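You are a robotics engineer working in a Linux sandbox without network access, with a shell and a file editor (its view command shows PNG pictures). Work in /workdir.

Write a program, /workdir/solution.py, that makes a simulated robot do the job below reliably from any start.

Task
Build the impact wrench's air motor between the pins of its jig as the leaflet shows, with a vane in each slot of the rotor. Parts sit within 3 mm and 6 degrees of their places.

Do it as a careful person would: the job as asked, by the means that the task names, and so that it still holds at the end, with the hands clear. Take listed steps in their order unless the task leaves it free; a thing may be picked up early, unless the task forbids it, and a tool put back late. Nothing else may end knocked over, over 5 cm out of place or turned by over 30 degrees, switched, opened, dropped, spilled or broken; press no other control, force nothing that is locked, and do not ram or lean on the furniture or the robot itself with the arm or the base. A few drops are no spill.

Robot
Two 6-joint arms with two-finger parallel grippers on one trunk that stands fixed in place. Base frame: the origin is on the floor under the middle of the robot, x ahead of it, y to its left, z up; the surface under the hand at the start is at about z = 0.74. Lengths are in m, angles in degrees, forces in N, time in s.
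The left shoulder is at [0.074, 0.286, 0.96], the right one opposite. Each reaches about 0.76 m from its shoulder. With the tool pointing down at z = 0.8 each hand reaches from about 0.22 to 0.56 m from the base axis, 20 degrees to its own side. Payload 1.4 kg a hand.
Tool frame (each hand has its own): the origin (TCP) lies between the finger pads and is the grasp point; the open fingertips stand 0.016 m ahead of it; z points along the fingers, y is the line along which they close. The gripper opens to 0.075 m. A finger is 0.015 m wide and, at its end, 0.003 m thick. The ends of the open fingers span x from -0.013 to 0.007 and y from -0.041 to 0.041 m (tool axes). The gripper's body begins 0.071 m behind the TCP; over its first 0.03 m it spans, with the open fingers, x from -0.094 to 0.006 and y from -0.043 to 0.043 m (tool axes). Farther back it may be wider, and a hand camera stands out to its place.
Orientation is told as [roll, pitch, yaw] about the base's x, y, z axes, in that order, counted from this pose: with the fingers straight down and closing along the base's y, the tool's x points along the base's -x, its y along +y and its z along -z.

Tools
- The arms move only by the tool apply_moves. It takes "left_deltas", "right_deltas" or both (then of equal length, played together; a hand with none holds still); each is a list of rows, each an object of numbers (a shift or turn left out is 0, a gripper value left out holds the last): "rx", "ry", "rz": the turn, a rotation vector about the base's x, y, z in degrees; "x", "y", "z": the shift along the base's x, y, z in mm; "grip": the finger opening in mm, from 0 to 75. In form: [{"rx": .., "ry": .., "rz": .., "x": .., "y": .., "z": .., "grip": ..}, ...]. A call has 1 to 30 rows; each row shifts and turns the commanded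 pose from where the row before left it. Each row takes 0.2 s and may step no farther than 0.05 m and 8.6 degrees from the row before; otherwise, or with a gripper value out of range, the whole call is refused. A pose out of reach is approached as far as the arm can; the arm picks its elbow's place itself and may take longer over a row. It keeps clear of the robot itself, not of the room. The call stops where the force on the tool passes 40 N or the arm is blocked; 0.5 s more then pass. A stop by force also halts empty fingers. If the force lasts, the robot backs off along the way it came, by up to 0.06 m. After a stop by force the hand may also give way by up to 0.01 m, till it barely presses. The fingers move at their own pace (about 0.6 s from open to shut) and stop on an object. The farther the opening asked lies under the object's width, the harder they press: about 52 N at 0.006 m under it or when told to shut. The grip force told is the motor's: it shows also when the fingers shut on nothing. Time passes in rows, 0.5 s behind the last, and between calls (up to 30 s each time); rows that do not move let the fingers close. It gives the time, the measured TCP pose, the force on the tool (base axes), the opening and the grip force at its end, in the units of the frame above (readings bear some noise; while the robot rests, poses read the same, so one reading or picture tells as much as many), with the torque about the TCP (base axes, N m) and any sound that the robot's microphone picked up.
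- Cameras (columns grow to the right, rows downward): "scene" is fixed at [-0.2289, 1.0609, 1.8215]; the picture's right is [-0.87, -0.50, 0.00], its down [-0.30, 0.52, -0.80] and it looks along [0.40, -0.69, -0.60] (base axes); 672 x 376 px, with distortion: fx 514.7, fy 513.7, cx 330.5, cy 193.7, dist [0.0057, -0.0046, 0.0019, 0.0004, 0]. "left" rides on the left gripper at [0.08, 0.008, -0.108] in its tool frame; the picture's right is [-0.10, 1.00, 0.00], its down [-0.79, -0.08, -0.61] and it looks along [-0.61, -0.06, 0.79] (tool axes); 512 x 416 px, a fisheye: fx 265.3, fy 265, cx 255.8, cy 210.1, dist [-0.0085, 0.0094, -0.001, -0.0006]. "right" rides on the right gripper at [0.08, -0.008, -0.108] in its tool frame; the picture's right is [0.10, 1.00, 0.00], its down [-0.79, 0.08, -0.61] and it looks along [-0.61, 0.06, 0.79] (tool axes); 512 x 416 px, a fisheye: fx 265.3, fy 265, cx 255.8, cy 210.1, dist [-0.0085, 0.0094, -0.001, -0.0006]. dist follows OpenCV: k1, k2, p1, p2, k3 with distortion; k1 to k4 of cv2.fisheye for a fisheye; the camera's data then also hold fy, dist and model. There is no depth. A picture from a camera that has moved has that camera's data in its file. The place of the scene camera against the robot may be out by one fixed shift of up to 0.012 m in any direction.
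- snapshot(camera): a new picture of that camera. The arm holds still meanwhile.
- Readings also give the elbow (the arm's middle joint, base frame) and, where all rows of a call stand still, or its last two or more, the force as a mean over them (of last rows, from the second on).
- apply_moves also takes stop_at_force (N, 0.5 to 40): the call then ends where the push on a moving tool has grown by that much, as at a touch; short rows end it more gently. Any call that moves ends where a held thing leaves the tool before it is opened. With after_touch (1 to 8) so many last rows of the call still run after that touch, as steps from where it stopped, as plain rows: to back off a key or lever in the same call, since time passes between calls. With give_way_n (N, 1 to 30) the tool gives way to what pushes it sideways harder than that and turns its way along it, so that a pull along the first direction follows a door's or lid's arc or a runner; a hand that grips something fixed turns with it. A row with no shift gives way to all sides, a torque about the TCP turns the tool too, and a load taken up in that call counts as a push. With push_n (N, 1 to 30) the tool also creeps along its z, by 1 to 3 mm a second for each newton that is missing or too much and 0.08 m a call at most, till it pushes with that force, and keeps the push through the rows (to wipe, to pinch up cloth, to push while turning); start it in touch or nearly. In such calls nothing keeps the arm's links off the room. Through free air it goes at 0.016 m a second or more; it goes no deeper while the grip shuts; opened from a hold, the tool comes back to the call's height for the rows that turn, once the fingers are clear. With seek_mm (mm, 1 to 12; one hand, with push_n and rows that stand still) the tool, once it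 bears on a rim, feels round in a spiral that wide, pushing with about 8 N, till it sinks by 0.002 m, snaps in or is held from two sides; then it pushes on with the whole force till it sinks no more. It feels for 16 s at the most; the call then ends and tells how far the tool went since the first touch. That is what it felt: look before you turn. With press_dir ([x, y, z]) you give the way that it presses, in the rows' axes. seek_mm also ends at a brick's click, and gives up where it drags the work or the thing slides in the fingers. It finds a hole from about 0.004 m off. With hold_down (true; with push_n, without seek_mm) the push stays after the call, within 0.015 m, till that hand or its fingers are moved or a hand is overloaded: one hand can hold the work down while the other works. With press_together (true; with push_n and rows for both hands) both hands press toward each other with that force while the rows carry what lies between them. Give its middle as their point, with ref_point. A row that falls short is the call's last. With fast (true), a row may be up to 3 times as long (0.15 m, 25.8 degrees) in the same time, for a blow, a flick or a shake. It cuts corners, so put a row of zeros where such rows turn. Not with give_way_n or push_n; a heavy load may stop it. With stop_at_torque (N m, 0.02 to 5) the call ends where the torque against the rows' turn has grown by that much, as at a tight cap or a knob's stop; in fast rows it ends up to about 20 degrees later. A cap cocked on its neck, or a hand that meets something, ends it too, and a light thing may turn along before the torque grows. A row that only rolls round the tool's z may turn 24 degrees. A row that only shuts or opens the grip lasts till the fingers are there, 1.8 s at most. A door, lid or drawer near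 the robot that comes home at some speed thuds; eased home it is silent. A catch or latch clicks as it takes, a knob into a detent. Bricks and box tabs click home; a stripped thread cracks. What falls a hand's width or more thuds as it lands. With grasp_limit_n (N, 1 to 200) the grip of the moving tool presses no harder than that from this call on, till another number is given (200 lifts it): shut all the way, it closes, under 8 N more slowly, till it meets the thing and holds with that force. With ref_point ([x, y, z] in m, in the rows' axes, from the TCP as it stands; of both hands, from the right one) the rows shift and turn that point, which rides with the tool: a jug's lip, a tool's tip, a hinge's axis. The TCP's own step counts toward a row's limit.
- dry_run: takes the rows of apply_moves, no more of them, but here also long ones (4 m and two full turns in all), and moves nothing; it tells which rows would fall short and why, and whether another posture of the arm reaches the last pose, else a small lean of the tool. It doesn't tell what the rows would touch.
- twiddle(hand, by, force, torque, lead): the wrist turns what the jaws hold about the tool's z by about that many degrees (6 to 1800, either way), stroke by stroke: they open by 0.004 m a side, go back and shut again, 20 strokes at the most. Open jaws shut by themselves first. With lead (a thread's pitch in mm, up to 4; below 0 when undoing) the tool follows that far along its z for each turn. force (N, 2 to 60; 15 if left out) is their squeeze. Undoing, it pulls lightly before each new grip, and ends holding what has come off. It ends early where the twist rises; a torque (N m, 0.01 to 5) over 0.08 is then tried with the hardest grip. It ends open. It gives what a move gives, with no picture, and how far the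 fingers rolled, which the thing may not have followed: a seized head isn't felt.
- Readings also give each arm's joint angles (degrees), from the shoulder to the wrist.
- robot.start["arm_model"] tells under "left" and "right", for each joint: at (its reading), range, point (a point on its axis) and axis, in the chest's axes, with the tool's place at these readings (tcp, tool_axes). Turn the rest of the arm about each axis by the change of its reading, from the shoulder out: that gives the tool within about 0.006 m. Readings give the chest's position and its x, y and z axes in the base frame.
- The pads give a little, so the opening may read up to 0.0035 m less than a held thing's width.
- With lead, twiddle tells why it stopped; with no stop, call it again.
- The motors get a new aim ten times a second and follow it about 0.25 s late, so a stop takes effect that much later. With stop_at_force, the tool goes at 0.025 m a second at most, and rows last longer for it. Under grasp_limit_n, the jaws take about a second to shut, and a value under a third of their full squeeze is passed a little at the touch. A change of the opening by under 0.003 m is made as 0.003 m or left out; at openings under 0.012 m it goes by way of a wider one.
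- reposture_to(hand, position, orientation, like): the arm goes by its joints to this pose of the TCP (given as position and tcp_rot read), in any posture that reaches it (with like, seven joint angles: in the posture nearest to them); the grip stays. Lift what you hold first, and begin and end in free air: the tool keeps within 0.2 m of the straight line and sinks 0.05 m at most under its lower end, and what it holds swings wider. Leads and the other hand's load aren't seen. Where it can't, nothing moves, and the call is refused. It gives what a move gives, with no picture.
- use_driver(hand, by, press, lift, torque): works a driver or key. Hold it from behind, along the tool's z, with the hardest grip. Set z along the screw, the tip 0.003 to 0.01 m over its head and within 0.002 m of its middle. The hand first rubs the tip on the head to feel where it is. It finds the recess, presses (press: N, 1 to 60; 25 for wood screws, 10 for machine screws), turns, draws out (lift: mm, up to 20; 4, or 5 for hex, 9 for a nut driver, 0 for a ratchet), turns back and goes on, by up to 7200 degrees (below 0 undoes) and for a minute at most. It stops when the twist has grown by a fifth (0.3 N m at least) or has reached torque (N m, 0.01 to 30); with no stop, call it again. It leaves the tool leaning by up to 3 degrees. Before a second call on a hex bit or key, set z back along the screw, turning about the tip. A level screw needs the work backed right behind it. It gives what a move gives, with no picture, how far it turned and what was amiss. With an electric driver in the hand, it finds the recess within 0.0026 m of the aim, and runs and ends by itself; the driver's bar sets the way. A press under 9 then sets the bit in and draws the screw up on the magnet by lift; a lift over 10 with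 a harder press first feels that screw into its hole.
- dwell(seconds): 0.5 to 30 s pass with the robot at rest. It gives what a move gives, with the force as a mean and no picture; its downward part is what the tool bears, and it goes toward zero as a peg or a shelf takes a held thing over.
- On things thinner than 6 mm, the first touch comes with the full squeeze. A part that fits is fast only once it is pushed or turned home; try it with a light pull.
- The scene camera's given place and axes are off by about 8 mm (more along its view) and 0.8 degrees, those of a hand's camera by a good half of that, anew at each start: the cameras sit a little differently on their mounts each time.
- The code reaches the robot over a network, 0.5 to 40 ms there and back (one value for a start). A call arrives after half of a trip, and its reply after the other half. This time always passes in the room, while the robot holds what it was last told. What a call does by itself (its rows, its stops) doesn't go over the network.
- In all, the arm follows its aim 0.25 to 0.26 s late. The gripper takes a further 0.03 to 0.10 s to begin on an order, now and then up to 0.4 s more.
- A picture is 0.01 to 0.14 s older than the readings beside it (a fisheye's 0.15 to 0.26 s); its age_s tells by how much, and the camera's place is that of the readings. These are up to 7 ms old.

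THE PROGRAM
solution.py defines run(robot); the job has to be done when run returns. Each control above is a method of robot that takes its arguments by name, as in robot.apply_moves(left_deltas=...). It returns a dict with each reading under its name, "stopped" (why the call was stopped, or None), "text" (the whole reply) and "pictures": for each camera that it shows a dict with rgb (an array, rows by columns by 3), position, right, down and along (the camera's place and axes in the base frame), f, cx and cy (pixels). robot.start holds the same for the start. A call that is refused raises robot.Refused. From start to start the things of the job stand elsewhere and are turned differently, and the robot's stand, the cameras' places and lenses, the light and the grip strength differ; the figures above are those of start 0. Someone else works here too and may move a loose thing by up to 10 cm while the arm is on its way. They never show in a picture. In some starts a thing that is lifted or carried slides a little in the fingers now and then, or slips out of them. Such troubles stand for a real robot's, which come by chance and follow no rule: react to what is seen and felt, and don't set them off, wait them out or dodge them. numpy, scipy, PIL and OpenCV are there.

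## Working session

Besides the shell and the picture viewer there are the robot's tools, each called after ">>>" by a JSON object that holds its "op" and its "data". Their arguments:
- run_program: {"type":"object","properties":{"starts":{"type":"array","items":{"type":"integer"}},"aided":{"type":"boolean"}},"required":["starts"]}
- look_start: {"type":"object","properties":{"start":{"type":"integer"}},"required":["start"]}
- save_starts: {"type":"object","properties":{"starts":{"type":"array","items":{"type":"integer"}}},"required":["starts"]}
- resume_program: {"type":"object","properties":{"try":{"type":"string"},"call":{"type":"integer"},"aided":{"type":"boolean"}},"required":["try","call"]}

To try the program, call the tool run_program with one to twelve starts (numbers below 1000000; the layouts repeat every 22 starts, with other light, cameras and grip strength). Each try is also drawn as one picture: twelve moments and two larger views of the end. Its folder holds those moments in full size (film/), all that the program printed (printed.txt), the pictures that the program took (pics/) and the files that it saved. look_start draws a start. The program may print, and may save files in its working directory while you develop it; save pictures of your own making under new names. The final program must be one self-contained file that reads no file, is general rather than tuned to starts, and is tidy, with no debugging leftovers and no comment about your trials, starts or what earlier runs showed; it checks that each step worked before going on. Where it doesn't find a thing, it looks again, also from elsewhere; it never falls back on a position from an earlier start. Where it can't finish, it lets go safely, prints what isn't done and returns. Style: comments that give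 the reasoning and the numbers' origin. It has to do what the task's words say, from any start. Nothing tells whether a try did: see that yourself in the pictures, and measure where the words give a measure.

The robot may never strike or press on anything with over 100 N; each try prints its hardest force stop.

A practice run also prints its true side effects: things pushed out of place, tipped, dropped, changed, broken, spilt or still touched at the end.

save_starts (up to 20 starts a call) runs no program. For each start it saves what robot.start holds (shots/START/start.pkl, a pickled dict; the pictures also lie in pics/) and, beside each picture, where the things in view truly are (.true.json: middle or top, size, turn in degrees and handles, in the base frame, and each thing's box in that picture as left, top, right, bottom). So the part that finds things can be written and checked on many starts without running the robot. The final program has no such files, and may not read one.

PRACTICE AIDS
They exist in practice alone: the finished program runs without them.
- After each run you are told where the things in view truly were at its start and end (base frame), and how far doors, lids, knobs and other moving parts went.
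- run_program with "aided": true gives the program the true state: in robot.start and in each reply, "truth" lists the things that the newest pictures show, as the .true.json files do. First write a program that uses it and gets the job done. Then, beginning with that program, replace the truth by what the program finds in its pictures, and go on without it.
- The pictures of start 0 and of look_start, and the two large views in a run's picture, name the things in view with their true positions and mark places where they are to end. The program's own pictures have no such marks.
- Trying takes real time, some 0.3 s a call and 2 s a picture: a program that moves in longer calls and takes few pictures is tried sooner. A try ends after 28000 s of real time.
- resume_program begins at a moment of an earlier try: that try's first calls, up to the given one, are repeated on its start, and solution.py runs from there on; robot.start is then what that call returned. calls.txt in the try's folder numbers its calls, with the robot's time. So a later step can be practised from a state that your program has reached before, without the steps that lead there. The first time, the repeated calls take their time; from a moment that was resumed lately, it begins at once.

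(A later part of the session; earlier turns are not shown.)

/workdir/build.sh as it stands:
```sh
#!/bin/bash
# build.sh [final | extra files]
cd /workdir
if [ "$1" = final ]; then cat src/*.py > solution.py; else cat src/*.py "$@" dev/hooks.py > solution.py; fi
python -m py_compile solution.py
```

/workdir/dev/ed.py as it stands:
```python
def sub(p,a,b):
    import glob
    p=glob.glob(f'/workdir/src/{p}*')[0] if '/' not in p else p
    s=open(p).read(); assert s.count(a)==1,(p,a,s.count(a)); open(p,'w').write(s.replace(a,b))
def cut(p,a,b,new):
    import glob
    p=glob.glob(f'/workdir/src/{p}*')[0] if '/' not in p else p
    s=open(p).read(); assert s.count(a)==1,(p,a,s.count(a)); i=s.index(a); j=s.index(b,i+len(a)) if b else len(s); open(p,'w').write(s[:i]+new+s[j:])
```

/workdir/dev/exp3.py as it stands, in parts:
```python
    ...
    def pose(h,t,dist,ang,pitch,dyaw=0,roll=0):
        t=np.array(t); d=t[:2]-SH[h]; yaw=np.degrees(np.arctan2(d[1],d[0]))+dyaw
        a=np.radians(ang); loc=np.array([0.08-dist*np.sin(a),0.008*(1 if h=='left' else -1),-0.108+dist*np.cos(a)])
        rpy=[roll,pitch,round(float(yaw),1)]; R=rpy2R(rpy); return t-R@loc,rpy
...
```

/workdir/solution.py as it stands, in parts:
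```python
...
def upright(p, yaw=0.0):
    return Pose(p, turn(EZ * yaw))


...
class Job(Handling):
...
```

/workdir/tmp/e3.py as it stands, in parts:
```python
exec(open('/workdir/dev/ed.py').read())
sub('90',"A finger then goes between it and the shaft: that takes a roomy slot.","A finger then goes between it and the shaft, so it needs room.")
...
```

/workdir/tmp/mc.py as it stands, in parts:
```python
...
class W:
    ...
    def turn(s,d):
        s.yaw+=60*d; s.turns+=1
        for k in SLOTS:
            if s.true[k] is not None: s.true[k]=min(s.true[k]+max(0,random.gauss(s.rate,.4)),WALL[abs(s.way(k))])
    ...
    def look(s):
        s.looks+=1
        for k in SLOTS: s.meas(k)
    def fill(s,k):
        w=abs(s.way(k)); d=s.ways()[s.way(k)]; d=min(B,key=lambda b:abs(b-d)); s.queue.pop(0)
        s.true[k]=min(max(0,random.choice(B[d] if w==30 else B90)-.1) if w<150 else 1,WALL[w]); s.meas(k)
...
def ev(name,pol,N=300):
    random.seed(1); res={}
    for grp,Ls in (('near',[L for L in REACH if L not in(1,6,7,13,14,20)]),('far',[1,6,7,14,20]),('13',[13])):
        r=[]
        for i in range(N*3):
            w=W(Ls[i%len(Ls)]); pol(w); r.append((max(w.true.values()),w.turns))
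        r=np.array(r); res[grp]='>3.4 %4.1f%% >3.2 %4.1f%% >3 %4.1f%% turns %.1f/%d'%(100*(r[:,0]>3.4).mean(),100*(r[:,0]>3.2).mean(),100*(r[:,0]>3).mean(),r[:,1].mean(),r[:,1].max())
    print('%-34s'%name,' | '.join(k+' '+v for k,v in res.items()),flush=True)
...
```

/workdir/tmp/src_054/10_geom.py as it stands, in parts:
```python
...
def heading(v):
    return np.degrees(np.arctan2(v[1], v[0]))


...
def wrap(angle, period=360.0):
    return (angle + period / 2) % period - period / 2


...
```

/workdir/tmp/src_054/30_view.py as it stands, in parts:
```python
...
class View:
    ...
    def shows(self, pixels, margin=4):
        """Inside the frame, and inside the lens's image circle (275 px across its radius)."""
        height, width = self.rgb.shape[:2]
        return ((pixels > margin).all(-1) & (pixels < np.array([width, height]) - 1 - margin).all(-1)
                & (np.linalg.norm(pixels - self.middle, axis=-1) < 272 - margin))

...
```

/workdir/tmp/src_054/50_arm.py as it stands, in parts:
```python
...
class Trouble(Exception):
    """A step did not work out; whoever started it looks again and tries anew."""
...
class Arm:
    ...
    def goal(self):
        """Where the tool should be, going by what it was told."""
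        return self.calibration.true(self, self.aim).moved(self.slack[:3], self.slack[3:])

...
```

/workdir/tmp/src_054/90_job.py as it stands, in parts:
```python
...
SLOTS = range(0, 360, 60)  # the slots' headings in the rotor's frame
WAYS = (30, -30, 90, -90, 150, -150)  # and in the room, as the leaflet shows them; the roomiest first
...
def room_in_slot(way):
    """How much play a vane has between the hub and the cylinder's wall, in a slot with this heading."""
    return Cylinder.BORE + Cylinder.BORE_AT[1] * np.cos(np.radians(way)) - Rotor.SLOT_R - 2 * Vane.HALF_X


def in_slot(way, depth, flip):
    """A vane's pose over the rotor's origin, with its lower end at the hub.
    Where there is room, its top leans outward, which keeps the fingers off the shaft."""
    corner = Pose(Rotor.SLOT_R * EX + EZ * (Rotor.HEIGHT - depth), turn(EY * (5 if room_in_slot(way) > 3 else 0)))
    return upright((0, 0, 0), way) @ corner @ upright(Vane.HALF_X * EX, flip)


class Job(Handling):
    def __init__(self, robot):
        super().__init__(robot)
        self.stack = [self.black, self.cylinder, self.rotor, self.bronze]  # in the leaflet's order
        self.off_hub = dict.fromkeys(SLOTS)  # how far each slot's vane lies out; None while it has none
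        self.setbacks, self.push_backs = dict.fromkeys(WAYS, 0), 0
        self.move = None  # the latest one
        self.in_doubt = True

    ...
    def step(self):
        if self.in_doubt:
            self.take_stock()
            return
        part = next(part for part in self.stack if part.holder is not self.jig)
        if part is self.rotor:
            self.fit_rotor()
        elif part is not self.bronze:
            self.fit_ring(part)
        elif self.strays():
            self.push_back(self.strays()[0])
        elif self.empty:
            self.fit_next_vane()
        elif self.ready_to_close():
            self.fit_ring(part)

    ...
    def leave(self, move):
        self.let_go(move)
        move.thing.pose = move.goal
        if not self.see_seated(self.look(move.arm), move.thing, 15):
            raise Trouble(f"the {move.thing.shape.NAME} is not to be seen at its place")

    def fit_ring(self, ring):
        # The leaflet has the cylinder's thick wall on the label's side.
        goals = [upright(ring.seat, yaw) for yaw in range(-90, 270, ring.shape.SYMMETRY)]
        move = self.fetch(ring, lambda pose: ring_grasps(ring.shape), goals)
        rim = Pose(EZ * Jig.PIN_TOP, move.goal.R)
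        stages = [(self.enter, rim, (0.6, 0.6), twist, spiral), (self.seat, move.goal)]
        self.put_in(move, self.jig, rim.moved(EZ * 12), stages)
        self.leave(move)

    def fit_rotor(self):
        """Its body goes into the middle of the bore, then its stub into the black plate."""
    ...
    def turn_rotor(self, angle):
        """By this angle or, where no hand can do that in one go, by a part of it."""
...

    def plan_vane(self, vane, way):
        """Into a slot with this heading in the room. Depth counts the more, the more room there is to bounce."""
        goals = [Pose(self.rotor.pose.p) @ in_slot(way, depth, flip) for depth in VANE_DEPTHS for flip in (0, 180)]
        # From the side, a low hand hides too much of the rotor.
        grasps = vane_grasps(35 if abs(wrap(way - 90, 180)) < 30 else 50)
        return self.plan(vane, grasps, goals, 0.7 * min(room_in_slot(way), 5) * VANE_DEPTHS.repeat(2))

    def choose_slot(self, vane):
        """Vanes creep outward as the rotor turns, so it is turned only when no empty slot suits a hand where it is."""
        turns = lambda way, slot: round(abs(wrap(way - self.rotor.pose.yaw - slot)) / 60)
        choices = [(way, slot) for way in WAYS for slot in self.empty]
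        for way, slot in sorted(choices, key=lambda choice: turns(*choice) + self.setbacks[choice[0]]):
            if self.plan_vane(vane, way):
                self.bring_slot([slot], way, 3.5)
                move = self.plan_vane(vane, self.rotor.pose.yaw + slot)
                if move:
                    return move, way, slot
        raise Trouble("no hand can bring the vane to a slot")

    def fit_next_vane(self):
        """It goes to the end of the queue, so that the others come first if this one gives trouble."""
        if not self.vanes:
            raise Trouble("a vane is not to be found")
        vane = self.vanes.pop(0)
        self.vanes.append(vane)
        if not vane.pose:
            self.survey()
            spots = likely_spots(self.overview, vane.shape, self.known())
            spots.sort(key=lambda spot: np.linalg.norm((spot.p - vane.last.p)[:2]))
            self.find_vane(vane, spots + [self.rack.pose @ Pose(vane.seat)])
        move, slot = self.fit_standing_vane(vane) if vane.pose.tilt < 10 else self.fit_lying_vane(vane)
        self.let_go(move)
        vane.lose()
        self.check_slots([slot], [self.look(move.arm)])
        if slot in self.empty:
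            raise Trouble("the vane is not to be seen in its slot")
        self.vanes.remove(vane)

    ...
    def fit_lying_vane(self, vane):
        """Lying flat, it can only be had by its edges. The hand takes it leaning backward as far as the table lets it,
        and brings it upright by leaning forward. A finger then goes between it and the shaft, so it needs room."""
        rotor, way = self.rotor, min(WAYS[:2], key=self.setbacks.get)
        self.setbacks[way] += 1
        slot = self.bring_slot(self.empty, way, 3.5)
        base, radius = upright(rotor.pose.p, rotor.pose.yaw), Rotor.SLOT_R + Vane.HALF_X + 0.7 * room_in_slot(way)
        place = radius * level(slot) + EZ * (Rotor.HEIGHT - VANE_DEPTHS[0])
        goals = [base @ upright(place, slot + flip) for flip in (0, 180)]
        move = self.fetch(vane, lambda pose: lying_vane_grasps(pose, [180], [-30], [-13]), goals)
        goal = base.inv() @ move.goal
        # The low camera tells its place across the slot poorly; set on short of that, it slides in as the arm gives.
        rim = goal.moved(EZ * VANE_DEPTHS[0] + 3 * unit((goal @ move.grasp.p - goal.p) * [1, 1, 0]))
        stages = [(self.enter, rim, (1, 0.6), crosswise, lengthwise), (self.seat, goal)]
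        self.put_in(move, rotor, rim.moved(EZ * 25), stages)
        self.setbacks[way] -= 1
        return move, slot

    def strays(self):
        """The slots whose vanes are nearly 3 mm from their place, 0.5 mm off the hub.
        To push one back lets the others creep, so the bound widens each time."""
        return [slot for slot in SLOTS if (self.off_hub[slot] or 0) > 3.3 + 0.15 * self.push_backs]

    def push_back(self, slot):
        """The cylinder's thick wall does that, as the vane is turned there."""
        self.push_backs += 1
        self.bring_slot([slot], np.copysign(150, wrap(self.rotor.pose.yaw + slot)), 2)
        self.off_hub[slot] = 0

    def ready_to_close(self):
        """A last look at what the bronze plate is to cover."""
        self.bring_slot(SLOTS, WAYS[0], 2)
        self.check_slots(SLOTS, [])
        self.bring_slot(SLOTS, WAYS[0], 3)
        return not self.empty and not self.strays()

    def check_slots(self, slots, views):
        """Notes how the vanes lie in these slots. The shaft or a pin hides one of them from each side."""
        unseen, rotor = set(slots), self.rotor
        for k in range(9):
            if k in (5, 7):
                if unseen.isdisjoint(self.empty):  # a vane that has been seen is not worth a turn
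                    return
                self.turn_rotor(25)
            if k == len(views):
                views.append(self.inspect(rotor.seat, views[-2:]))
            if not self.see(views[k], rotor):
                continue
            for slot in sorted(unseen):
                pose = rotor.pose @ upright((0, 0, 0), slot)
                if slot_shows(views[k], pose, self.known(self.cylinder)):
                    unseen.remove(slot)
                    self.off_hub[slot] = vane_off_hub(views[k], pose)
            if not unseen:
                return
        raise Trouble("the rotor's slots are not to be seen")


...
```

View /workdir/runs/055_start409/film.png

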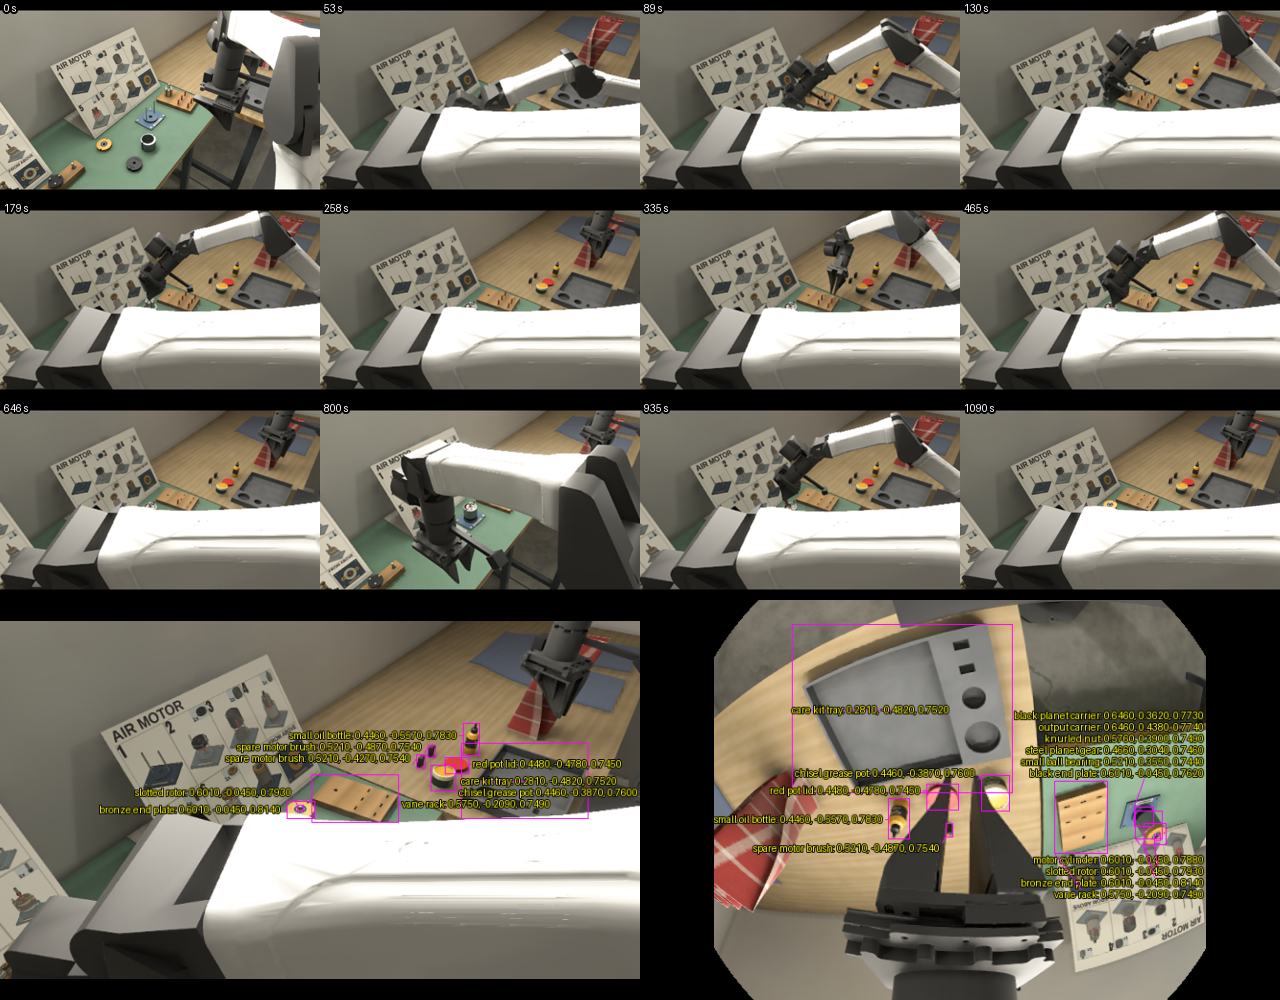

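```bash
cd /workdir && cp solution.py tmp/solution_final_055.py && ls runs/055_start409 && cat runs/055_start409/printed.txt && cat tmp/h5.py && cat tmp/b1.py && cat dev/hooks.py
```

```text
calls.txt
film
film.png
pics
printed.txt
solution.py
the fingers missed the rotor; looking again
the rotor is not where it was; looking again
the air motor is built
# last truth with vanes in view: heading:r/yaw relative to the rotor's slots
import pickle,glob,sys,os,numpy as np
for d in sorted(sum((glob.glob(f'/workdir/runs/{a}*') for a in sys.argv[1:]),[])):
    T=pickle.load(open(d+'/truth.pkl','rb')); L=open(d+'/log.txt').read().split('\n'); res={}
    turns=[int(l[1:l.index(']')]) for l in L if 'plan rotor' in l]; n0=turns[-1]+18
    for k in sorted(T):
        r=[x for x in T[k] if x[0]=='rotor']
        if k<n0 or not r: continue
        r=r[0]; ry=r[4]
        for x in T[k]:
            rad=np.hypot(x[1]-r[1],x[2]-r[2])
            if x[0]=='vane' and rad<22 and x[3]<791:
                a=np.degrees(np.arctan2(x[2]-r[2],x[1]-r[1])); res[int(round((a-30)/60)%6)]='%4.1f/%+d'%(rad,(x[4]-30+30)%60-30)
    print(d[-3:],'rotor %+d'%((ry-30+30)%60-30),'turns',len(turns)-1,' '.join(res.get(k,'   -   ') for k in range(6)))
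import glob,re,sys,numpy as np,collections
R=collections.defaultdict(list); seqs={}
for d in sorted(sum((glob.glob(f'/workdir/runs/{a}*') for a in sys.argv[1:]),[])):
    L=open(d+'/log.txt').read().split('\n'); pend=None; seq=[]; name=None
    for l in L:
        m=re.search(r'plan (\w+) (\w+) merit (\S+) pick yaw (\S+) lean (\S+) set yaw (\S+) lean (\S+) goal \[\s*(\S+)\s+(\S+)\s+([\d.]+)\s*\] y(\S+)',l)
        if m: name=m[1]; last=m
        if '>> let_go' in l:
            if name=='vane' and abs(float(last[8]))<25: pend=last
            if name=='rotor': seq.append('T%d'%float(last[11]))
        m=re.search(r'\]   slot (\S+) (\S+)',l)
        if m and pend:
            w=int(round((np.degrees(np.arctan2(float(pend[9]),float(pend[8])))-30)/60)*60+30)
            if abs((float(m[1])-w+180)%360-180)<12 and m[2]!='None':
                R[(abs(w),int(round(68-float(pend[10]))))].append(float(m[2])); seq.append(f'{w}{pend[2][0]}:{m[2]}')
            pend=None
    S=int(d.split('start')[-1]); print(S,'L%d'%(S%22),' '.join(seq))
for k in sorted(R): print(k,len(R[k]),np.sort(R[k]))

# ---- development hooks (not part of the final program)
import pickle, time, traceback, builtins, os, glob
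np.set_printoptions(precision=1,suppress=True,linewidth=170)
_log=open('log.txt','w'); _n=[0]; _t0=time.process_time(); _calls=[0]
def L(*a):
    builtins.print(f'[{_calls[0]}]',*a,file=_log,flush=True)
_print=print
def print(*a): L('PRINT',*a); _print(_calls[0],*a)
_names={'black end plate':'black','motor cylinder':'cyl','slotted rotor':'rotor','bronze end plate':'bronze','fibre vane':'vane','vane rack':'rack'}
TRUTH={}
class Spy:
    def __init__(s,r): s.r=r; s.start=r.start; s.Refused=r.Refused; s.truth=None
    def __getattr__(s,n):
        f=getattr(s.r,n)
        def g(**k):
            _calls[0]+=1; o=f(**k)
            for l in o.get('text','').split('\n'):
                if 'short' in l or 'reach' in l: L('TEXT',l[:200])
            if o.get('stopped') or 'sound' in o.get('text','').lower() or 'hear' in o.get('text','').lower(): L('STOP/SOUND',n,o.get('stopped'),[l for l in o['text'].split('\n') if 'sound' in l.lower() or 'hear' in l.lower()])
            if n=='snapshot':
                s.pic=o['pictures'][k['camera']]; s.picn=_calls[0]; t=o.get('truth')
                if t: TRUTH[s.picn]=[(_names[x['name']],*np.round(1000*np.array(x['centre'])).astype(int).tolist(),int(x['yaw']),int(x['tilt'])) for x in (t['things'] if isinstance(t,dict) else t) if x['name'] in _names]
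            return o
        return g
VIEWS={}
def P(p): return f'{p.p} y{p.yaw:.1f} t{p.tilt:.1f}' if p else 'None'
_look=Bench.look
def look(self,arm,*a):
    v=_look(self,arm,*a)
    v.n=self.robot.picn; VIEWS[v.n]=state(self,arm,v.tool); v.rec=VIEWS[v.n]
    L('look',arm.side,'A' if v.anchored else '-','tool',v.tool.p,'corr',v.tool.minus(self.calibration.true(arm,arm.reading)),'lag',arm.reading.minus(arm.aim)[:3],'open %.1f'%arm.opening,('held '+P(v.tool@arm.held.grip)) if arm.held else '')
    return v
def things_of(b): return [(type(t.shape).__name__,(t.pose.p,t.pose.R) if t.pose else None,(t.grip.p,t.grip.R) if t.grip else None) for t in b.things]
def state(b,arm,tool):
    return dict(pic=b.robot.pic,side=arm.side,tool=(tool.p,tool.R),mount=(arm.mount.p,arm.mount.R),opening=arm.opening,things=things_of(b))
Bench.look=look
def seeing(name):
    f=getattr(Bench,name)
    def see(self,view,thing,*a,**k):
        before=thing.pose; ok=f(self,view,thing,*a,**k)
        if thing is self.jig or name=='see' and thing.holder is self.jig: return ok
        if thing.holder is self.rack:
            if not ok: L('  see vane False')
            return ok
        L(' ',name,thing.shape.NAME,ok,'%.2f/%d'%(_last[0].score,_last[0].count),P(thing.pose if ok else _last[0].pose),'moved',thing.pose.minus(before) if before and ok else '')
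        if hasattr(view,'rec'): view.rec['things']=things_of(self)
        return ok
    setattr(Bench,name,see)
seeing('see'); seeing('see_seated')
_last=[None]; _locate=locate
def locate(*a,**k):
    _last[0]=_locate(*a,**k); return _last[0]
_find=Bench.find
def find(self,thing,*a):
    ok=_find(self,thing,*a); L('find',thing.shape.NAME,ok,P(thing.pose) if ok else '','cpu %.0f'%(time.process_time()-_t0))
    if thing is self.leaflet or not ok:
        for k,v in enumerate(self.overview): VIEWS[10000*self.surveys+k]=dict(pic=v.pic,side='',tool=(v.tool.p,v.tool.R),mount=((v.tool.inv()@v.pose).p,(v.tool.inv()@v.pose).R),opening=75,things=things_of(self))
    return ok
Bench.find=find
_ff=find_fallen
def find_fallen(views,shape,spot,known):
    t=time.process_time(); f=_ff(views,shape,spot,known); L('  fallen',shape.NAME,[v.n for v in views],'spot',spot.p,'%.2f'%f.score,P(f.pose),'head %.0f'%heading(f.pose.R[:,2]),'%.0fs'%(time.process_time()-t)); return f
_vi=View.__init__
def vi(self,pic): _vi(self,pic); self.pic=pic
View.__init__=vi
_mg=Bench.measure_grip
def mg(self,view,thing,others):
    before=thing.grip; _mg(self,view,thing,others)
    f=fit(view,thing.shape,thing.grip,play_in_grip(thing),others,(1.2,)); L('  grip %.2f/%d'%(f.score,f.count),thing.grip.minus(before))
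Bench.measure_grip=mg
_sf=vane_off_hub
def vane_off_hub(view,pose):
    r=_sf(view,pose); L('  slot %.0f'%pose.yaw,r if r is None else '%.1f'%r); return r
_plan=Handling.plan
def plan(self,thing,*a,**k):
    t=time.process_time(); m=_plan(self,thing,*a,**k)
    def att(T): z=T.R[:,2]; yaw=heading(np.cross(T.R[:,1],EZ)); return f'yaw {yaw:.0f} lean {np.degrees(np.arctan2(z@level(yaw),-z[2])):.0f}'
    if m: L('plan',thing.shape.NAME,m.arm.side,'merit %.0f'%m.merit,'pick',att(thing.pose@m.grasp),'set',att(m.goal@m.grasp),'goal',P(m.goal),'%.1fs'%(time.process_time()-t))
    else: L('plan',thing.shape.NAME,'none %.1fs'%(time.process_time()-t))
    return m
Handling.plan=plan
def traced(cls,name):
    f=getattr(cls,name)
    def g(self,*a,**k):
        L('>>',name,*[P(x) if isinstance(x,Pose) else x for x in a if isinstance(x,(Pose,int,float))])
        try: r=f(self,*a,**k)
        except Trouble as e: L('<< TROUBLE',name,e); raise
        if name=='lower': L('<<',name,'%.1f'%r[2])
        return r
    setattr(cls,name,g)
for _m in ('align','lower','let_go','close_on','set_down','enter','seat'): traced(Handling,_m)
_miss=Handling.miss
def miss(self,*a,**k):
    m=_miss(self,*a,**k); L('  miss',m); return m
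Handling.miss=miss
# checkpoints: tmp/resume.txt names one to go on from
class _Pk(pickle.Pickler):
    def persistent_id(s,o):
        if isinstance(o,type) and globals().get(o.__name__) is o and o.__module__==Pose.__module__: return o.__name__
        if isinstance(o,Spy): return '@robot'
        if isinstance(o,View): return '@view'
class _Un(pickle.Unpickler):
    def persistent_load(s,i): return s.robot if i=='@robot' else None if i=='@view' else globals()[i]
_step=Job.step
def step(self):
    with open(f'ck{_calls[0]}.pkl','wb') as f: _Pk(f).dump(self.__dict__)
    L('STEP',self.missing()[:1],len(self.missing()),'doubt' if self.in_doubt else ''); _step(self)
Job.step=step
_ji=Job.__init__
def ji(self,robot):
    if robot.start['time_s']>0.5:
        f=open('/workdir/tmp/resume.txt').read().strip(); u=_Un(open(f,'rb')); u.robot=robot; self.__dict__.update(u.load()); _calls[0]=int(os.path.basename(f)[2:-4])
    else: _ji(self,robot)
Job.__init__=ji
_run=run
def run(robot):
    try: _run(Spy(robot))
    except BaseException:
        L(traceback.format_exc()); _print(traceback.format_exc()[-600:])
    finally:
        L('cpu %.0f'%(time.process_time()-_t0)); pickle.dump(VIEWS,open('views.pkl','wb')); pickle.dump(TRUTH,open('truth.pkl','wb'))
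_fg=Arm.fingers
def fg(self,o):
    _fg(self,o)
    if o==0: L('  shut at %.1f'%self.opening)
Arm.fingers=fg
_flv=find_fallen_vane
def find_fallen_vane(views,shape,spot,known):
    f=_flv(views,shape,spot,known); L('  lying vane',[v.n for v in views],'spot',spot.p,'%.2f'%f.score,f.pose@(EZ*20),'head %.0f'%heading(f.pose.R[:,2]),'stands' if f.pose.tilt<10 else 'edge' if abs(f.pose.R[2,0])>.7 else 'flat'); return f
_ffv=Job.fit_next_vane
def ffv(self):
    if self.vanes and not self.vanes[0].pose:
        if not self.overview[0]: self.survey()
        for k,v in enumerate(self.overview):
            VIEWS[10000*self.surveys+k]=dict(pic=v.pic,side='',tool=(v.tool.p,v.tool.R),mount=((v.tool.inv()@v.pose).p,(v.tool.inv()@v.pose).R),opening=75,things=things_of(self))
        L('  spots',[s.p.astype(int).tolist() for s in likely_spots(self.overview,Vane(),self.known())],'last',self.vanes[0].last.p)
    return _ffv(self)
Job.fit_next_vane=ffv
```

```bash
cd /workdir && grep -n "def wrap" -A4 src/10_geom.py && cat > tmp/e55.py <<'EOF'
exec(open('/workdir/dev/ed.py').read())
sub('90','''def in_slot(way, depth, flip):''','''def crept(off_hub, angle, way):
    """How far a vane lies off the hub once the rotor has turned by this angle and its slot has this heading.
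    It creeps outward by some 0.8 mm in 60 degrees, till the cylinder's wall pushes it back, a little askew."""
    return min(off_hub + 0.8 * abs(angle) / 60, room_in_slot(way) - 0.4)


def in_slot(way, depth, flip):''')
sub('90','''        self.setbacks, self.push_backs = dict.fromkeys(WAYS, 0), 0
''','''        self.setbacks = dict.fromkeys(WAYS, 0)  # how often a vane hasn't gone into a slot with this heading
        self.turned = 0  # the rotor, in all
''')
sub('90','''        elif self.strays():
            self.push_back(self.strays()[0])
''','')
cut('90','''        self.leave(move)

    def bring_slot(''','''    def plan_vane(''','''        self.turned += abs(angle)
        for slot in set(SLOTS).difference(self.empty):
            self.off_hub[slot] = crept(self.off_hub[slot], angle, move.goal.yaw + slot)
        self.leave(move)

    def stop_at(self, turns):
        """The rotor's yaw so many slots on from the nearest one that the leaflet shows."""
        return round(self.rotor.pose.yaw + wrap(WAYS[0] - self.rotor.pose.yaw, 60)) + 60 * turns

    def turn_to_stop(self, turns, within):
        angle = self.stop_at(turns) - self.rotor.pose.yaw
        for attempt in range(8 + 4 * abs(turns)):
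            if abs(angle) < within + min(0.5 * attempt, 2):
                return
            before = self.rotor.pose.yaw
            self.turn_rotor(angle)
            angle -= wrap(self.rotor.pose.yaw - before)
        raise Trouble("the rotor doesn't follow the hand")

    def foresee(self, turns, ways):
        """The cost of turning the rotor by so many slots, each empty one being filled when it last has one of these
        headings, and those fillings in their order. A vane's place is 0.5 mm off the hub, give or take 3 mm; from
        2.3 mm on, it costs. So does each turn, ever more, so that the turning comes to an end."""
        cost, fillings = 0.15 * 1.1 ** (self.turned / 60) * abs(turns), []
        stops = np.sign(turns) * np.arange(abs(turns) + 1)
        for slot, off_hub in self.off_hub.items():
            passed, first = wrap(self.stop_at(stops) + slot), 0
            if off_hub is None:
                if not np.isin(passed, ways).any():
                    return np.inf, []
                first, off_hub = np.flatnonzero(np.isin(passed, ways))[-1], 1.2  # as far as it tends to bounce
                fillings.append((stops[first], passed[first], slot))
            for k, way in enumerate(passed[first:]):
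                off_hub = crept(off_hub, 60 * (k > 0), way)
            cost += max(off_hub - 2.3, 0) ** 2
        return cost, sorted(fillings, key=lambda filling: (abs(filling[0]), WAYS.index(filling[1])))

    def best_turns(self, ways=()):
        return min(range(-5, 6), key=lambda turns: self.foresee(turns, ways)[0])

    def bring_slot(self, ways):
        """Turns the empty slot that is best filled next to one of these headings; tells to which, and the slot."""
        turns, way, slot = self.foresee(self.best_turns(ways), ways)[1][0]
        self.turn_to_stop(turns, 3.5)
        return way, slot

''')
cut('90','''    def choose_slot(self, vane):''','''    def fit_next_vane(''','''    def choose_slot(self, vane):
        """At one of the headings that a hand can bring the vane to, leaving out those that keep giving trouble."""
        ways = [way for way in WAYS if self.plan_vane(vane, way)]
        while ways:
            fewest = min(map(self.setbacks.get, ways))
            way, slot = self.bring_slot([way for way in ways if self.setbacks[way] <= fewest + 1])
            move = self.plan_vane(vane, self.rotor.pose.yaw + slot)
            if move:
                return move, way, slot
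            ways.remove(way)
        raise Trouble("no hand can bring the vane to a slot")

''')
sub('90',"slot = self.bring_slot(self.empty, way, 3.5)","_, slot = self.bring_slot([way])")
cut('90','''    def strays(self):''','''    def check_slots(''','''    def ready_to_close(self):
        """A last look at what the bronze plate is to cover. Vanes that lie far out are first turned along the
        cylinder's thick wall, which pushes them back."""
        self.turn_to_stop(self.best_turns(), 2)
        self.check_slots(SLOTS, [])
        self.turn_to_stop(0, 3)
        return not self.empty and self.best_turns() == 0

''')
EOF
python tmp/e55.py && ./build.sh && awk 'length>120' src/90_job.py; grep -n "bring_slot\|strays\|push_back" src/*.py dev/*.py
```

```text
54:def wrap(angle, period=360.0):
55-    return (angle + period / 2) % period - period / 2
56-
57-
58-class Pose:
src/90_job.py:239:    def bring_slot(self, ways):
src/90_job.py:257:            way, slot = self.bring_slot([way for way in ways if self.setbacks[way] <= fewest + 1])
src/90_job.py:303:        _, slot = self.bring_slot([way])
```

```bash
cd /workdir && ./build.sh final && cat > tmp/mc3.py <<'EOF'
exec(open('/workdir/tmp/mc.py').read().split("if __name__")[0])
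import importlib.util, types
sp=importlib.util.spec_from_file_location('sol','/workdir/solution.py'); S=importlib.util.module_from_spec(sp); sp.loader.exec_module(S)
def real(w):
    j=S.Job.__new__(S.Job); j.off_hub=w.off; j.turned=0; j.rotor=types.SimpleNamespace(pose=S.upright((0,0,0),w.yaw+1.))
    def tr(angle):
        d=int(np.sign(angle)); w.turn(d); j.rotor.pose=S.upright((0,0,0),w.yaw+1.); j.turned+=60
        for k in SLOTS:
            if w.off[k] is not None: w.off[k]=S.crept(w.off[k],60,w.yaw+k)
    j.turn_rotor=tr; j.check_slots=lambda *a:w.look()
    while w.empty:
        way,slot=j.bring_slot(list(w.ways())); assert w.way(slot)==way; w.fill(slot)
    while not j.ready_to_close(): pass
ev('old',old,150); ev('real',real,150)
EOF
time python tmp/mc3.py; ./build.sh
```

```text
old                                near >3.4  0.9% >3.2  3.1% >3  4.9% turns 0.5/8 | far >3.4  6.4% >3.2 21.1% >3 28.0% turns 2.8/17 | 13 >3.4 12.0% >3.2 29.3% >3 35.6% turns 4.1/16
real                               near >3.4  0.4% >3.2  3.6% >3  4.4% turns 0.9/21 | far >3.4  1.1% >3.2  8.4% >3 12.9% turns 2.7/21 | 13 >3.4  4.0% >3.2 26.2% >3 32.9% turns 5.5/15
real	1m28.919s
user	1m28.823s
sys	0m0.096s
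```

>>> {"op": "run_program", "data": {"starts": [416,418,419,420,424,425,431,432], "aided": true}}

```text
start 416: the program ran to its end; ended at 703 s after 499 calls; force stops 0; side effects: none; picture: runs/056_start416/film.png
truly, at the start (base frame, m): black end plate middle [0.48, 0.155, 0.746], turned -97.0 degrees; motor cylinder middle [0.415, 0.032, 0.76], turned -165.0 degrees; slotted rotor middle [0.59, -0.088, 0.783], turned -81.0 degrees; bronze end plate middle [0.536, 0.315, 0.746], turned 126.0 degrees; fibre vane middle [0.475, -0.071, 0.764], turned -81.0 degrees; fibre vane middle [0.519, -0.064, 0.764], turned -81.0 degrees; fibre vane middle [0.48, -0.106, 0.764], turned -81.0 degrees; fibre vane middle [0.525, -0.098, 0.764], turned -81.0 degrees; fibre vane middle [0.486, -0.14, 0.764], turned -81.0 degrees; fibre vane middle [0.53, -0.133, 0.764], turned -81.0 degrees; steel planet gear middle [0.416, 0.456, 0.746], turned -90.0 degrees; steel planet gear middle [0.416, 0.404, 0.746], turned -90.0 degrees; steel planet gear middle [0.416, 0.508, 0.746], turned -90.0 degrees; chisel grease pot middle [0.396, -0.287, 0.76], turned -90.0 degrees; steel planet gear middle [0.416, 0.56, 0.746], turned -90.0 degrees; small ball bearing middle [0.471, 0.455, 0.744], turned -90.0 degrees
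truly, at the end (base frame, m): black end plate middle [0.551, 0.055, 0.762], turned -90.0 degrees; motor cylinder middle [0.551, 0.055, 0.788], turned -90.0 degrees; slotted rotor middle [0.551, 0.055, 0.793], turned -90.0 degrees; bronze end plate middle [0.551, 0.055, 0.814], turned 90.0 degrees; care kit tray middle [0.231, -0.382, 0.752], turned -90.0 degrees; small oil bottle middle [0.396, -0.457, 0.783], turned -90.0 degrees; red pot lid middle [0.398, -0.377, 0.745], turned 90.0 degrees; steel planet gear middle [0.416, 0.404, 0.746], turned -90.0 degrees; chisel grease pot middle [0.396, -0.287, 0.76], turned -90.0 degrees; steel planet gear middle [0.416, 0.456, 0.746], turned -90.0 degrees; steel planet gear middle [0.416, 0.508, 0.746], turned -90.0 degrees; spare motor brush middle [0.471, -0.387, 0.754], turned -90.0 degrees; spare motor brush middle [0.471, -0.327, 0.754], turned -90.0 degrees; small ball bearing middle [0.471, 0.455, 0.744], turned -90.0 degrees; steel planet gear middle [0.416, 0.56, 0.746], turned -90.0 degrees; bronze planet gear middle [0.471, 0.503, 0.745], turned -90.0 degrees
62 the cylinder is not where it was; looking again
499 the air motor is built

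start 418: the program ran to its end; ended at 687 s after 474 calls; force stops 0; side effects: none; picture: runs/056_start418/film.png
truly, at the start (base frame, m): black end plate middle [0.399, 0.132, 0.746], turned -38.0 degrees; motor cylinder middle [0.384, -0.029, 0.76], turned -17.0 degrees; slotted rotor middle [0.511, -0.147, 0.783], turned -91.0 degrees; bronze end plate middle [0.528, 0.141, 0.746], turned -145.0 degrees; fibre vane middle [0.401, -0.111, 0.764], turned -91.0 degrees; fibre vane middle [0.446, -0.111, 0.764], turned -91.0 degrees; fibre vane middle [0.4, -0.146, 0.764], turned -91.0 degrees; fibre vane middle [0.445, -0.146, 0.764], turned -91.0 degrees; fibre vane middle [0.4, -0.181, 0.764], turned -91.0 degrees; fibre vane middle [0.445, -0.181, 0.764], turned -91.0 degrees; chisel grease pot middle [0.346, -0.337, 0.76], turned -90.0 degrees; vane rack middle [0.463, -0.147, 0.749], turned -91.0 degrees; spare motor brush middle [0.421, -0.377, 0.754], turned -90.0 degrees; red pot lid middle [0.348, -0.428, 0.745], turned 90.0 degrees; care kit tray middle [0.181, -0.432, 0.752], turned -90.0 degrees; spare motor brush middle [0.421, -0.437, 0.754], turned -90.0 degrees
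truly, at the end (base frame, m): black end plate middle [0.501, 0.005, 0.762], turned -90.0 degrees; motor cylinder middle [0.501, 0.005, 0.788], turned -90.0 degrees; slotted rotor middle [0.501, 0.005, 0.793], turned -31.0 degrees; bronze end plate middle [0.501, 0.005, 0.814], turned -91.0 degrees; chisel grease pot middle [0.346, -0.337, 0.76], turned -90.0 degrees; care kit tray middle [0.181, -0.432, 0.752], turned -90.0 degrees; red pot lid middle [0.348, -0.428, 0.745], turned 90.0 degrees; small oil bottle middle [0.346, -0.507, 0.783], turned -90.0 degrees; spare motor brush middle [0.421, -0.377, 0.754], turned -90.0 degrees; spare motor brush middle [0.421, -0.437, 0.754], turned -90.0 degrees; shaft rack middle [0.546, 0.42, 0.753], turned -90.0 degrees; vane rack middle [0.463, -0.147, 0.749], turned -91.0 degrees
474 the air motor is built

start 419: the program ran to its end; ended at 803 s after 569 calls; force stops 0; side effects: none; picture: runs/056_start419/film.png
truly, at the start (base frame, m): black end plate middle [0.428, 0.088, 0.746], turned 80.0 degrees; motor cylinder middle [0.523, 0.197, 0.76], turned 137.0 degrees; slotted rotor middle [0.617, -0.073, 0.776], turned 3.0 degrees; bronze end plate middle [0.435, 0.272, 0.746], turned -178.0 degrees; fibre vane middle [0.436, -0.084, 0.764], turned -79.0 degrees; fibre vane middle [0.48, -0.076, 0.764], turned -79.0 degrees; fibre vane middle [0.443, -0.118, 0.764], turned -79.0 degrees; fibre vane middle [0.487, -0.11, 0.764], turned -79.0 degrees; fibre vane middle [0.449, -0.153, 0.764], turned -79.0 degrees; fibre vane middle [0.493, -0.144, 0.764], turned -79.0 degrees; chisel grease pot middle [0.396, -0.287, 0.76], turned -90.0 degrees; care kit tray middle [0.231, -0.382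, 0.752], turned -90.0 degrees; steel planet gear middle [0.416, 0.456, 0.746], turned -90.0 degrees; steel planet gear middle [0.416, 0.404, 0.746], turned -90.0 degrees; steel planet gear middle [0.416, 0.508, 0.746], turned -90.0 degrees; vane rack middle [0.505, -0.107, 0.749], turned -79.0 degrees
truly, at the end (base frame, m): black end plate middle [0.551, 0.055, 0.762], turned 90.0 degrees; motor cylinder middle [0.551, 0.055, 0.788], turned -90.0 degrees; slotted rotor middle [0.551, 0.055, 0.793], turned 90.0 degrees; bronze end plate middle [0.551, 0.055, 0.814], turned 90.0 degrees; care kit tray middle [0.231, -0.382, 0.752], turned -90.0 degrees; small oil bottle middle [0.396, -0.457, 0.783], turned -90.0 degrees; red pot lid middle [0.398, -0.377, 0.745], turned 90.0 degrees; chisel grease pot middle [0.396, -0.287, 0.76], turned -90.0 degrees; spare motor brush middle [0.471, -0.387, 0.754], turned -90.0 degrees; spare motor brush middle [0.471, -0.327, 0.754], turned -90.0 degrees; bronze planet gear middle [0.471, 0.607, 0.745], turned -90.0 degrees; knurled nut middle [0.526, 0.55, 0.749], turned 90.0 degrees; black planet carrier middle [0.596, 0.462, 0.773], turned -90.0 degrees; shaft rack middle [0.596, 0.47, 0.753], turned -90.0 degrees; output carrier middle [0.596, 0.538, 0.774], turned -90.0 degrees
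569 the air motor is built

start 420: the program ran to its end; ended at 692 s after 501 calls; force stops 0; side effects: none; picture: runs/056_start420/film.png
truly, at the start (base frame, m): black end plate middle [0.356, 0.16, 0.746], turned 86.0 degrees; motor cylinder middle [0.492, 0.245, 0.76], turned -131.0 degrees; slotted rotor middle [0.475, -0.11, 0.783], turned -90.0 degrees; bronze end plate middle [0.36, 0.012, 0.746], turned -54.0 degrees; fibre vane middle [0.365, -0.074, 0.764], turned -90.0 degrees; fibre vane middle [0.41, -0.075, 0.764], turned -90.0 degrees; fibre vane middle [0.364, -0.109, 0.764], turned -90.0 degrees; fibre vane middle [0.409, -0.11, 0.764], turned -90.0 degrees; fibre vane middle [0.364, -0.144, 0.764], turned -90.0 degrees; fibre vane middle [0.409, -0.145, 0.764], turned -90.0 degrees; vane rack middle [0.427, -0.11, 0.749], turned -90.0 degrees; chisel grease pot middle [0.346, -0.287, 0.76], turned -90.0 degrees; spare motor brush middle [0.421, -0.327, 0.754], turned -90.0 degrees; care kit tray middle [0.181, -0.382, 0.752], turned -90.0 degrees; red pot lid middle [0.348, -0.377, 0.745], turned 90.0 degrees; spare motor brush middle [0.421, -0.387, 0.754], turned -90.0 degrees
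truly, at the end (base frame, m): black end plate middle [0.501, 0.055, 0.762], turned 89.0 degrees; motor cylinder middle [0.501, 0.055, 0.788], turned -90.0 degrees; slotted rotor middle [0.501, 0.055, 0.793], turned -32.0 degrees; bronze end plate middle [0.501, 0.055, 0.814], turned -90.0 degrees; small oil bottle middle [0.346, -0.457, 0.783], turned -90.0 degrees; red pot lid middle [0.348, -0.377, 0.745], turned 90.0 degrees; care kit tray middle [0.181, -0.382, 0.752], turned -90.0 degrees; steel planet gear middle [0.366, 0.404, 0.746], turned -90.0 degrees; steel planet gear middle [0.366, 0.456, 0.746], turned -90.0 degrees; chisel grease pot middle [0.346, -0.287, 0.76], turned -90.0 degrees; spare motor brush middle [0.421, -0.387, 0.754], turned -90.0 degrees; small ball bearing middle [0.421, 0.455, 0.744], turned -90.0 degrees; spare motor brush middle [0.421, -0.327, 0.754], turned -90.0 degrees; bronze planet gear middle [0.421, 0.503, 0.745], turned -90.0 degrees; knurled nut middle [0.476, 0.49, 0.749], turned 90.0 degrees; knurled nut middle [0.476, 0.55, 0.749], turned 90.0 degrees
501 the air motor is built

start 424: the program ran to its end; ended at 706 s after 489 calls; force stops 0; side effects: none; picture: runs/056_start424/film.png
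truly, at the start (base frame, m): black end plate middle [0.419, 0.079, 0.746], turned 63.0 degrees; motor cylinder middle [0.593, 0.223, 0.76], turned 70.0 degrees; slotted rotor middle [0.546, -0.083, 0.783], turned -87.0 degrees; bronze end plate middle [0.497, 0.2, 0.746], turned 15.0 degrees; fibre vane middle [0.433, -0.054, 0.764], turned -87.0 degrees; fibre vane middle [0.478, -0.051, 0.764], turned -87.0 degrees; fibre vane middle [0.435, -0.089, 0.764], turned -87.0 degrees; fibre vane middle [0.48, -0.086, 0.764], turned -87.0 degrees; fibre vane middle [0.437, -0.124, 0.764], turned -87.0 degrees; fibre vane middle [0.482, -0.121, 0.764], turned -87.0 degrees; chisel grease pot middle [0.396, -0.287, 0.76], turned -90.0 degrees; vane rack middle [0.498, -0.085, 0.749], turned -87.0 degrees; care kit tray middle [0.231, -0.382, 0.752], turned -90.0 degrees; spare motor brush middle [0.471, -0.327, 0.754], turned -90.0 degrees; red pot lid middle [0.398, -0.377, 0.745], turned 90.0 degrees; spare motor brush middle [0.471, -0.387, 0.754], turned -90.0 degrees
truly, at the end (base frame, m): black end plate middle [0.551, 0.055, 0.762], turned 90.0 degrees; motor cylinder middle [0.551, 0.055, 0.788], turned -90.0 degrees; slotted rotor middle [0.552, 0.055, 0.793], turned -90.0 degrees; bronze end plate middle [0.551, 0.055, 0.814], turned -90.0 degrees; care kit tray middle [0.231, -0.382, 0.752], turned -90.0 degrees; small oil bottle middle [0.396, -0.457, 0.783], turned -90.0 degrees; red pot lid middle [0.398, -0.377, 0.745], turned 90.0 degrees; chisel grease pot middle [0.396, -0.287, 0.76], turned -90.0 degrees; steel planet gear middle [0.416, 0.456, 0.746], turned -90.0 degrees; steel planet gear middle [0.416, 0.508, 0.746], turned -90.0 degrees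; spare motor brush middle [0.471, -0.387, 0.754], turned -90.0 degrees; spare motor brush middle [0.471, -0.327, 0.754], turned -90.0 degrees; steel planet gear middle [0.416, 0.56, 0.746], turned -90.0 degrees; bronze planet gear middle [0.471, 0.503, 0.745], turned -90.0 degrees; bronze planet gear middle [0.471, 0.555, 0.745], turned -90.0 degrees; knurled nut middle [0.526, 0.49, 0.749], turned 90.0 degrees
489 the air motor is built

start 425: the program ran to its end; ended at 851 s after 567 calls; force stops 0; side effects: none; picture: runs/056_start425/film.png
truly, at the start (base frame, m): black end plate middle [0.434, 0.062, 0.746], turned 62.0 degrees; motor cylinder middle [0.385, -0.106, 0.76], turned 159.0 degrees; slotted rotor middle [0.642, -0.142, 0.767], turned -37.0 degrees; bronze end plate middle [0.592, 0.179, 0.746], turned 27.0 degrees; fibre vane middle [0.453, -0.105, 0.764], turned -90.0 degrees; fibre vane middle [0.498, -0.105, 0.764], turned -90.0 degrees; fibre vane middle [0.453, -0.14, 0.764], turned -90.0 degrees; fibre vane middle [0.498, -0.14, 0.764], turned -90.0 degrees; fibre vane middle [0.453, -0.175, 0.764], turned -90.0 degrees; fibre vane middle [0.498, -0.175, 0.764], turned -90.0 degrees; chisel grease pot middle [0.396, -0.337, 0.76], turned -90.0 degrees; vane rack middle [0.516, -0.14, 0.749], turned -90.0 degrees; spare motor brush middle [0.471, -0.377, 0.754], turned -90.0 degrees; care kit tray middle [0.231, -0.432, 0.752], turned -90.0 degrees; red pot lid middle [0.398, -0.428, 0.745], turned 90.0 degrees; spare motor brush middle [0.471, -0.437, 0.754], turned -90.0 degrees
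truly, at the end (base frame, m): black end plate middle [0.551, 0.005, 0.762], turned 90.0 degrees; motor cylinder middle [0.551, 0.005, 0.788], turned -90.0 degrees; slotted rotor middle [0.552, 0.005, 0.793], turned 30.0 degrees; bronze end plate middle [0.551, 0.005, 0.814], turned -90.0 degrees; care kit tray middle [0.231, -0.432, 0.752], turned -90.0 degrees; chisel grease pot middle [0.396, -0.337, 0.76], turned -90.0 degrees; small oil bottle middle [0.396, -0.507, 0.783], turned -90.0 degrees; red pot lid middle [0.398, -0.428, 0.745], turned 90.0 degrees; spare motor brush middle [0.471, -0.377, 0.754], turned -90.0 degrees; spare motor brush middle [0.471, -0.437, 0.754], turned -90.0 degrees; motor pinion middle [0.596, 0.348, 0.772], turned -90.0 degrees; shaft rack middle [0.596, 0.42, 0.753], turned -90.0 degrees; vane rack middle [0.516, -0.14, 0.749], turned -90.0 degrees
567 the air motor is built

start 431: the program ran to its end; ended at 980 s after 666 calls; force stops 0; side effects: none; picture: runs/056_start431/film.png
truly, at the start (base frame, m): black end plate middle [0.51, 0.163, 0.746], turned 101.0 degrees; motor cylinder middle [0.52, 0.073, 0.76], turned -102.0 degrees; slotted rotor middle [0.621, -0.203, 0.783], turned -83.0 degrees; bronze end plate middle [0.651, 0.166, 0.746], turned -69.0 degrees; fibre vane middle [0.506, -0.181, 0.764], turned -83.0 degrees; fibre vane middle [0.551, -0.176, 0.764], turned -83.0 degrees; fibre vane middle [0.51, -0.216, 0.764], turned -83.0 degrees; fibre vane middle [0.555, -0.211, 0.764], turned -83.0 degrees; fibre vane middle [0.514, -0.251, 0.764], turned -83.0 degrees; fibre vane middle [0.559, -0.246, 0.764], turned -83.0 degrees; care kit tray middle [0.281, -0.482, 0.752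], turned -90.0 degrees; steel planet gear middle [0.466, 0.408, 0.746], turned -90.0 degrees; steel planet gear middle [0.466, 0.46, 0.746], turned -90.0 degrees; steel planet gear middle [0.466, 0.356, 0.746], turned -90.0 degrees; steel planet gear middle [0.466, 0.304, 0.746], turned -90.0 degrees; small oil bottle middle [0.446, -0.557, 0.783], turned -90.0 degrees
truly, at the end (base frame, m): black end plate middle [0.601, -0.045, 0.762], turned 90.0 degrees; motor cylinder middle [0.601, -0.045, 0.788], turned -90.0 degrees; slotted rotor middle [0.601, -0.045, 0.793], turned 30.0 degrees; bronze end plate middle [0.601, -0.045, 0.814], turned -89.0 degrees; care kit tray middle [0.281, -0.482, 0.752], turned -90.0 degrees; chisel grease pot middle [0.446, -0.387, 0.76], turned -90.0 degrees; red pot lid middle [0.448, -0.477, 0.745], turned 90.0 degrees; small oil bottle middle [0.446, -0.557, 0.783], turned -90.0 degrees; steel planet gear middle [0.466, 0.304, 0.746], turned -90.0 degrees; spare motor brush middle [0.521, -0.427, 0.754], turned -90.0 degrees; small ball bearing middle [0.521, 0.355, 0.744], turned -90.0 degrees; spare motor brush middle [0.521, -0.487, 0.754], turned -90.0 degrees; knurled nut middle [0.576, 0.39, 0.749], turned 90.0 degrees; vane rack middle [0.571, -0.209, 0.749], turned -84.0 degrees; black planet carrier middle [0.646, 0.362, 0.773], turned -90.0 degrees
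438 the fingers missed the rotor; looking again
666 the air motor is built

start 432: the program ran to its end; ended at 922 s after 611 calls; force stops 0; side effects: none; picture: runs/056_start432/film.png
truly, at the start (base frame, m): black end plate middle [0.432, 0.063, 0.746], turned -136.0 degrees; motor cylinder middle [0.44, 0.189, 0.76], turned 153.0 degrees; slotted rotor middle [0.622, -0.148, 0.758], turned 87.0 degrees; bronze end plate middle [0.595, 0.113, 0.746], turned -62.0 degrees; fibre vane middle [0.418, -0.088, 0.764], turned -92.0 degrees; fibre vane middle [0.463, -0.09, 0.764], turned -92.0 degrees; fibre vane middle [0.417, -0.123, 0.764], turned -92.0 degrees; fibre vane middle [0.462, -0.125, 0.764], turned -92.0 degrees; fibre vane middle [0.415, -0.158, 0.764], turned -92.0 degrees; fibre vane middle [0.46, -0.16, 0.764], turned -92.0 degrees; steel planet gear middle [0.416, 0.406, 0.746], turned -90.0 degrees; steel planet gear middle [0.416, 0.458, 0.746], turned -90.0 degrees; steel planet gear middle [0.416, 0.354, 0.746], turned -90.0 degrees; steel planet gear middle [0.416, 0.51, 0.746], turned -90.0 degrees; bronze planet gear middle [0.471, 0.453, 0.745], turned -90.0 degrees; small ball bearing middle [0.471, 0.405, 0.744], turned -90.0 degrees
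truly, at the end (base frame, m): black end plate middle [0.551, 0.005, 0.762], turned -90.0 degrees; motor cylinder middle [0.551, 0.005, 0.788], turned -90.0 degrees; slotted rotor middle [0.551, 0.005, 0.793], turned 90.0 degrees; bronze end plate middle [0.551, 0.005, 0.814], turned -91.0 degrees; care kit tray middle [0.231, -0.432, 0.752], turned -90.0 degrees; chisel grease pot middle [0.396, -0.337, 0.76], turned -90.0 degrees; small oil bottle middle [0.396, -0.507, 0.783], turned -90.0 degrees; red pot lid middle [0.398, -0.428, 0.745], turned 90.0 degrees; steel planet gear middle [0.416, 0.458, 0.746], turned -90.0 degrees; spare motor brush middle [0.471, -0.377, 0.754], turned -90.0 degrees; spare motor brush middle [0.471, -0.437, 0.754], turned -90.0 degrees; small ball bearing middle [0.471, 0.405, 0.744], turned -90.0 degrees; bronze planet gear middle [0.471, 0.453, 0.745], turned -90.0 degrees; bronze planet gear middle [0.471, 0.505, 0.745], turned -90.0 degrees; knurled nut middle [0.526, 0.44, 0.749], turned 90.0 degrees; knurled nut middle [0.526, 0.5, 0.749], turned 90.0 degrees
611 the air motor is built
```

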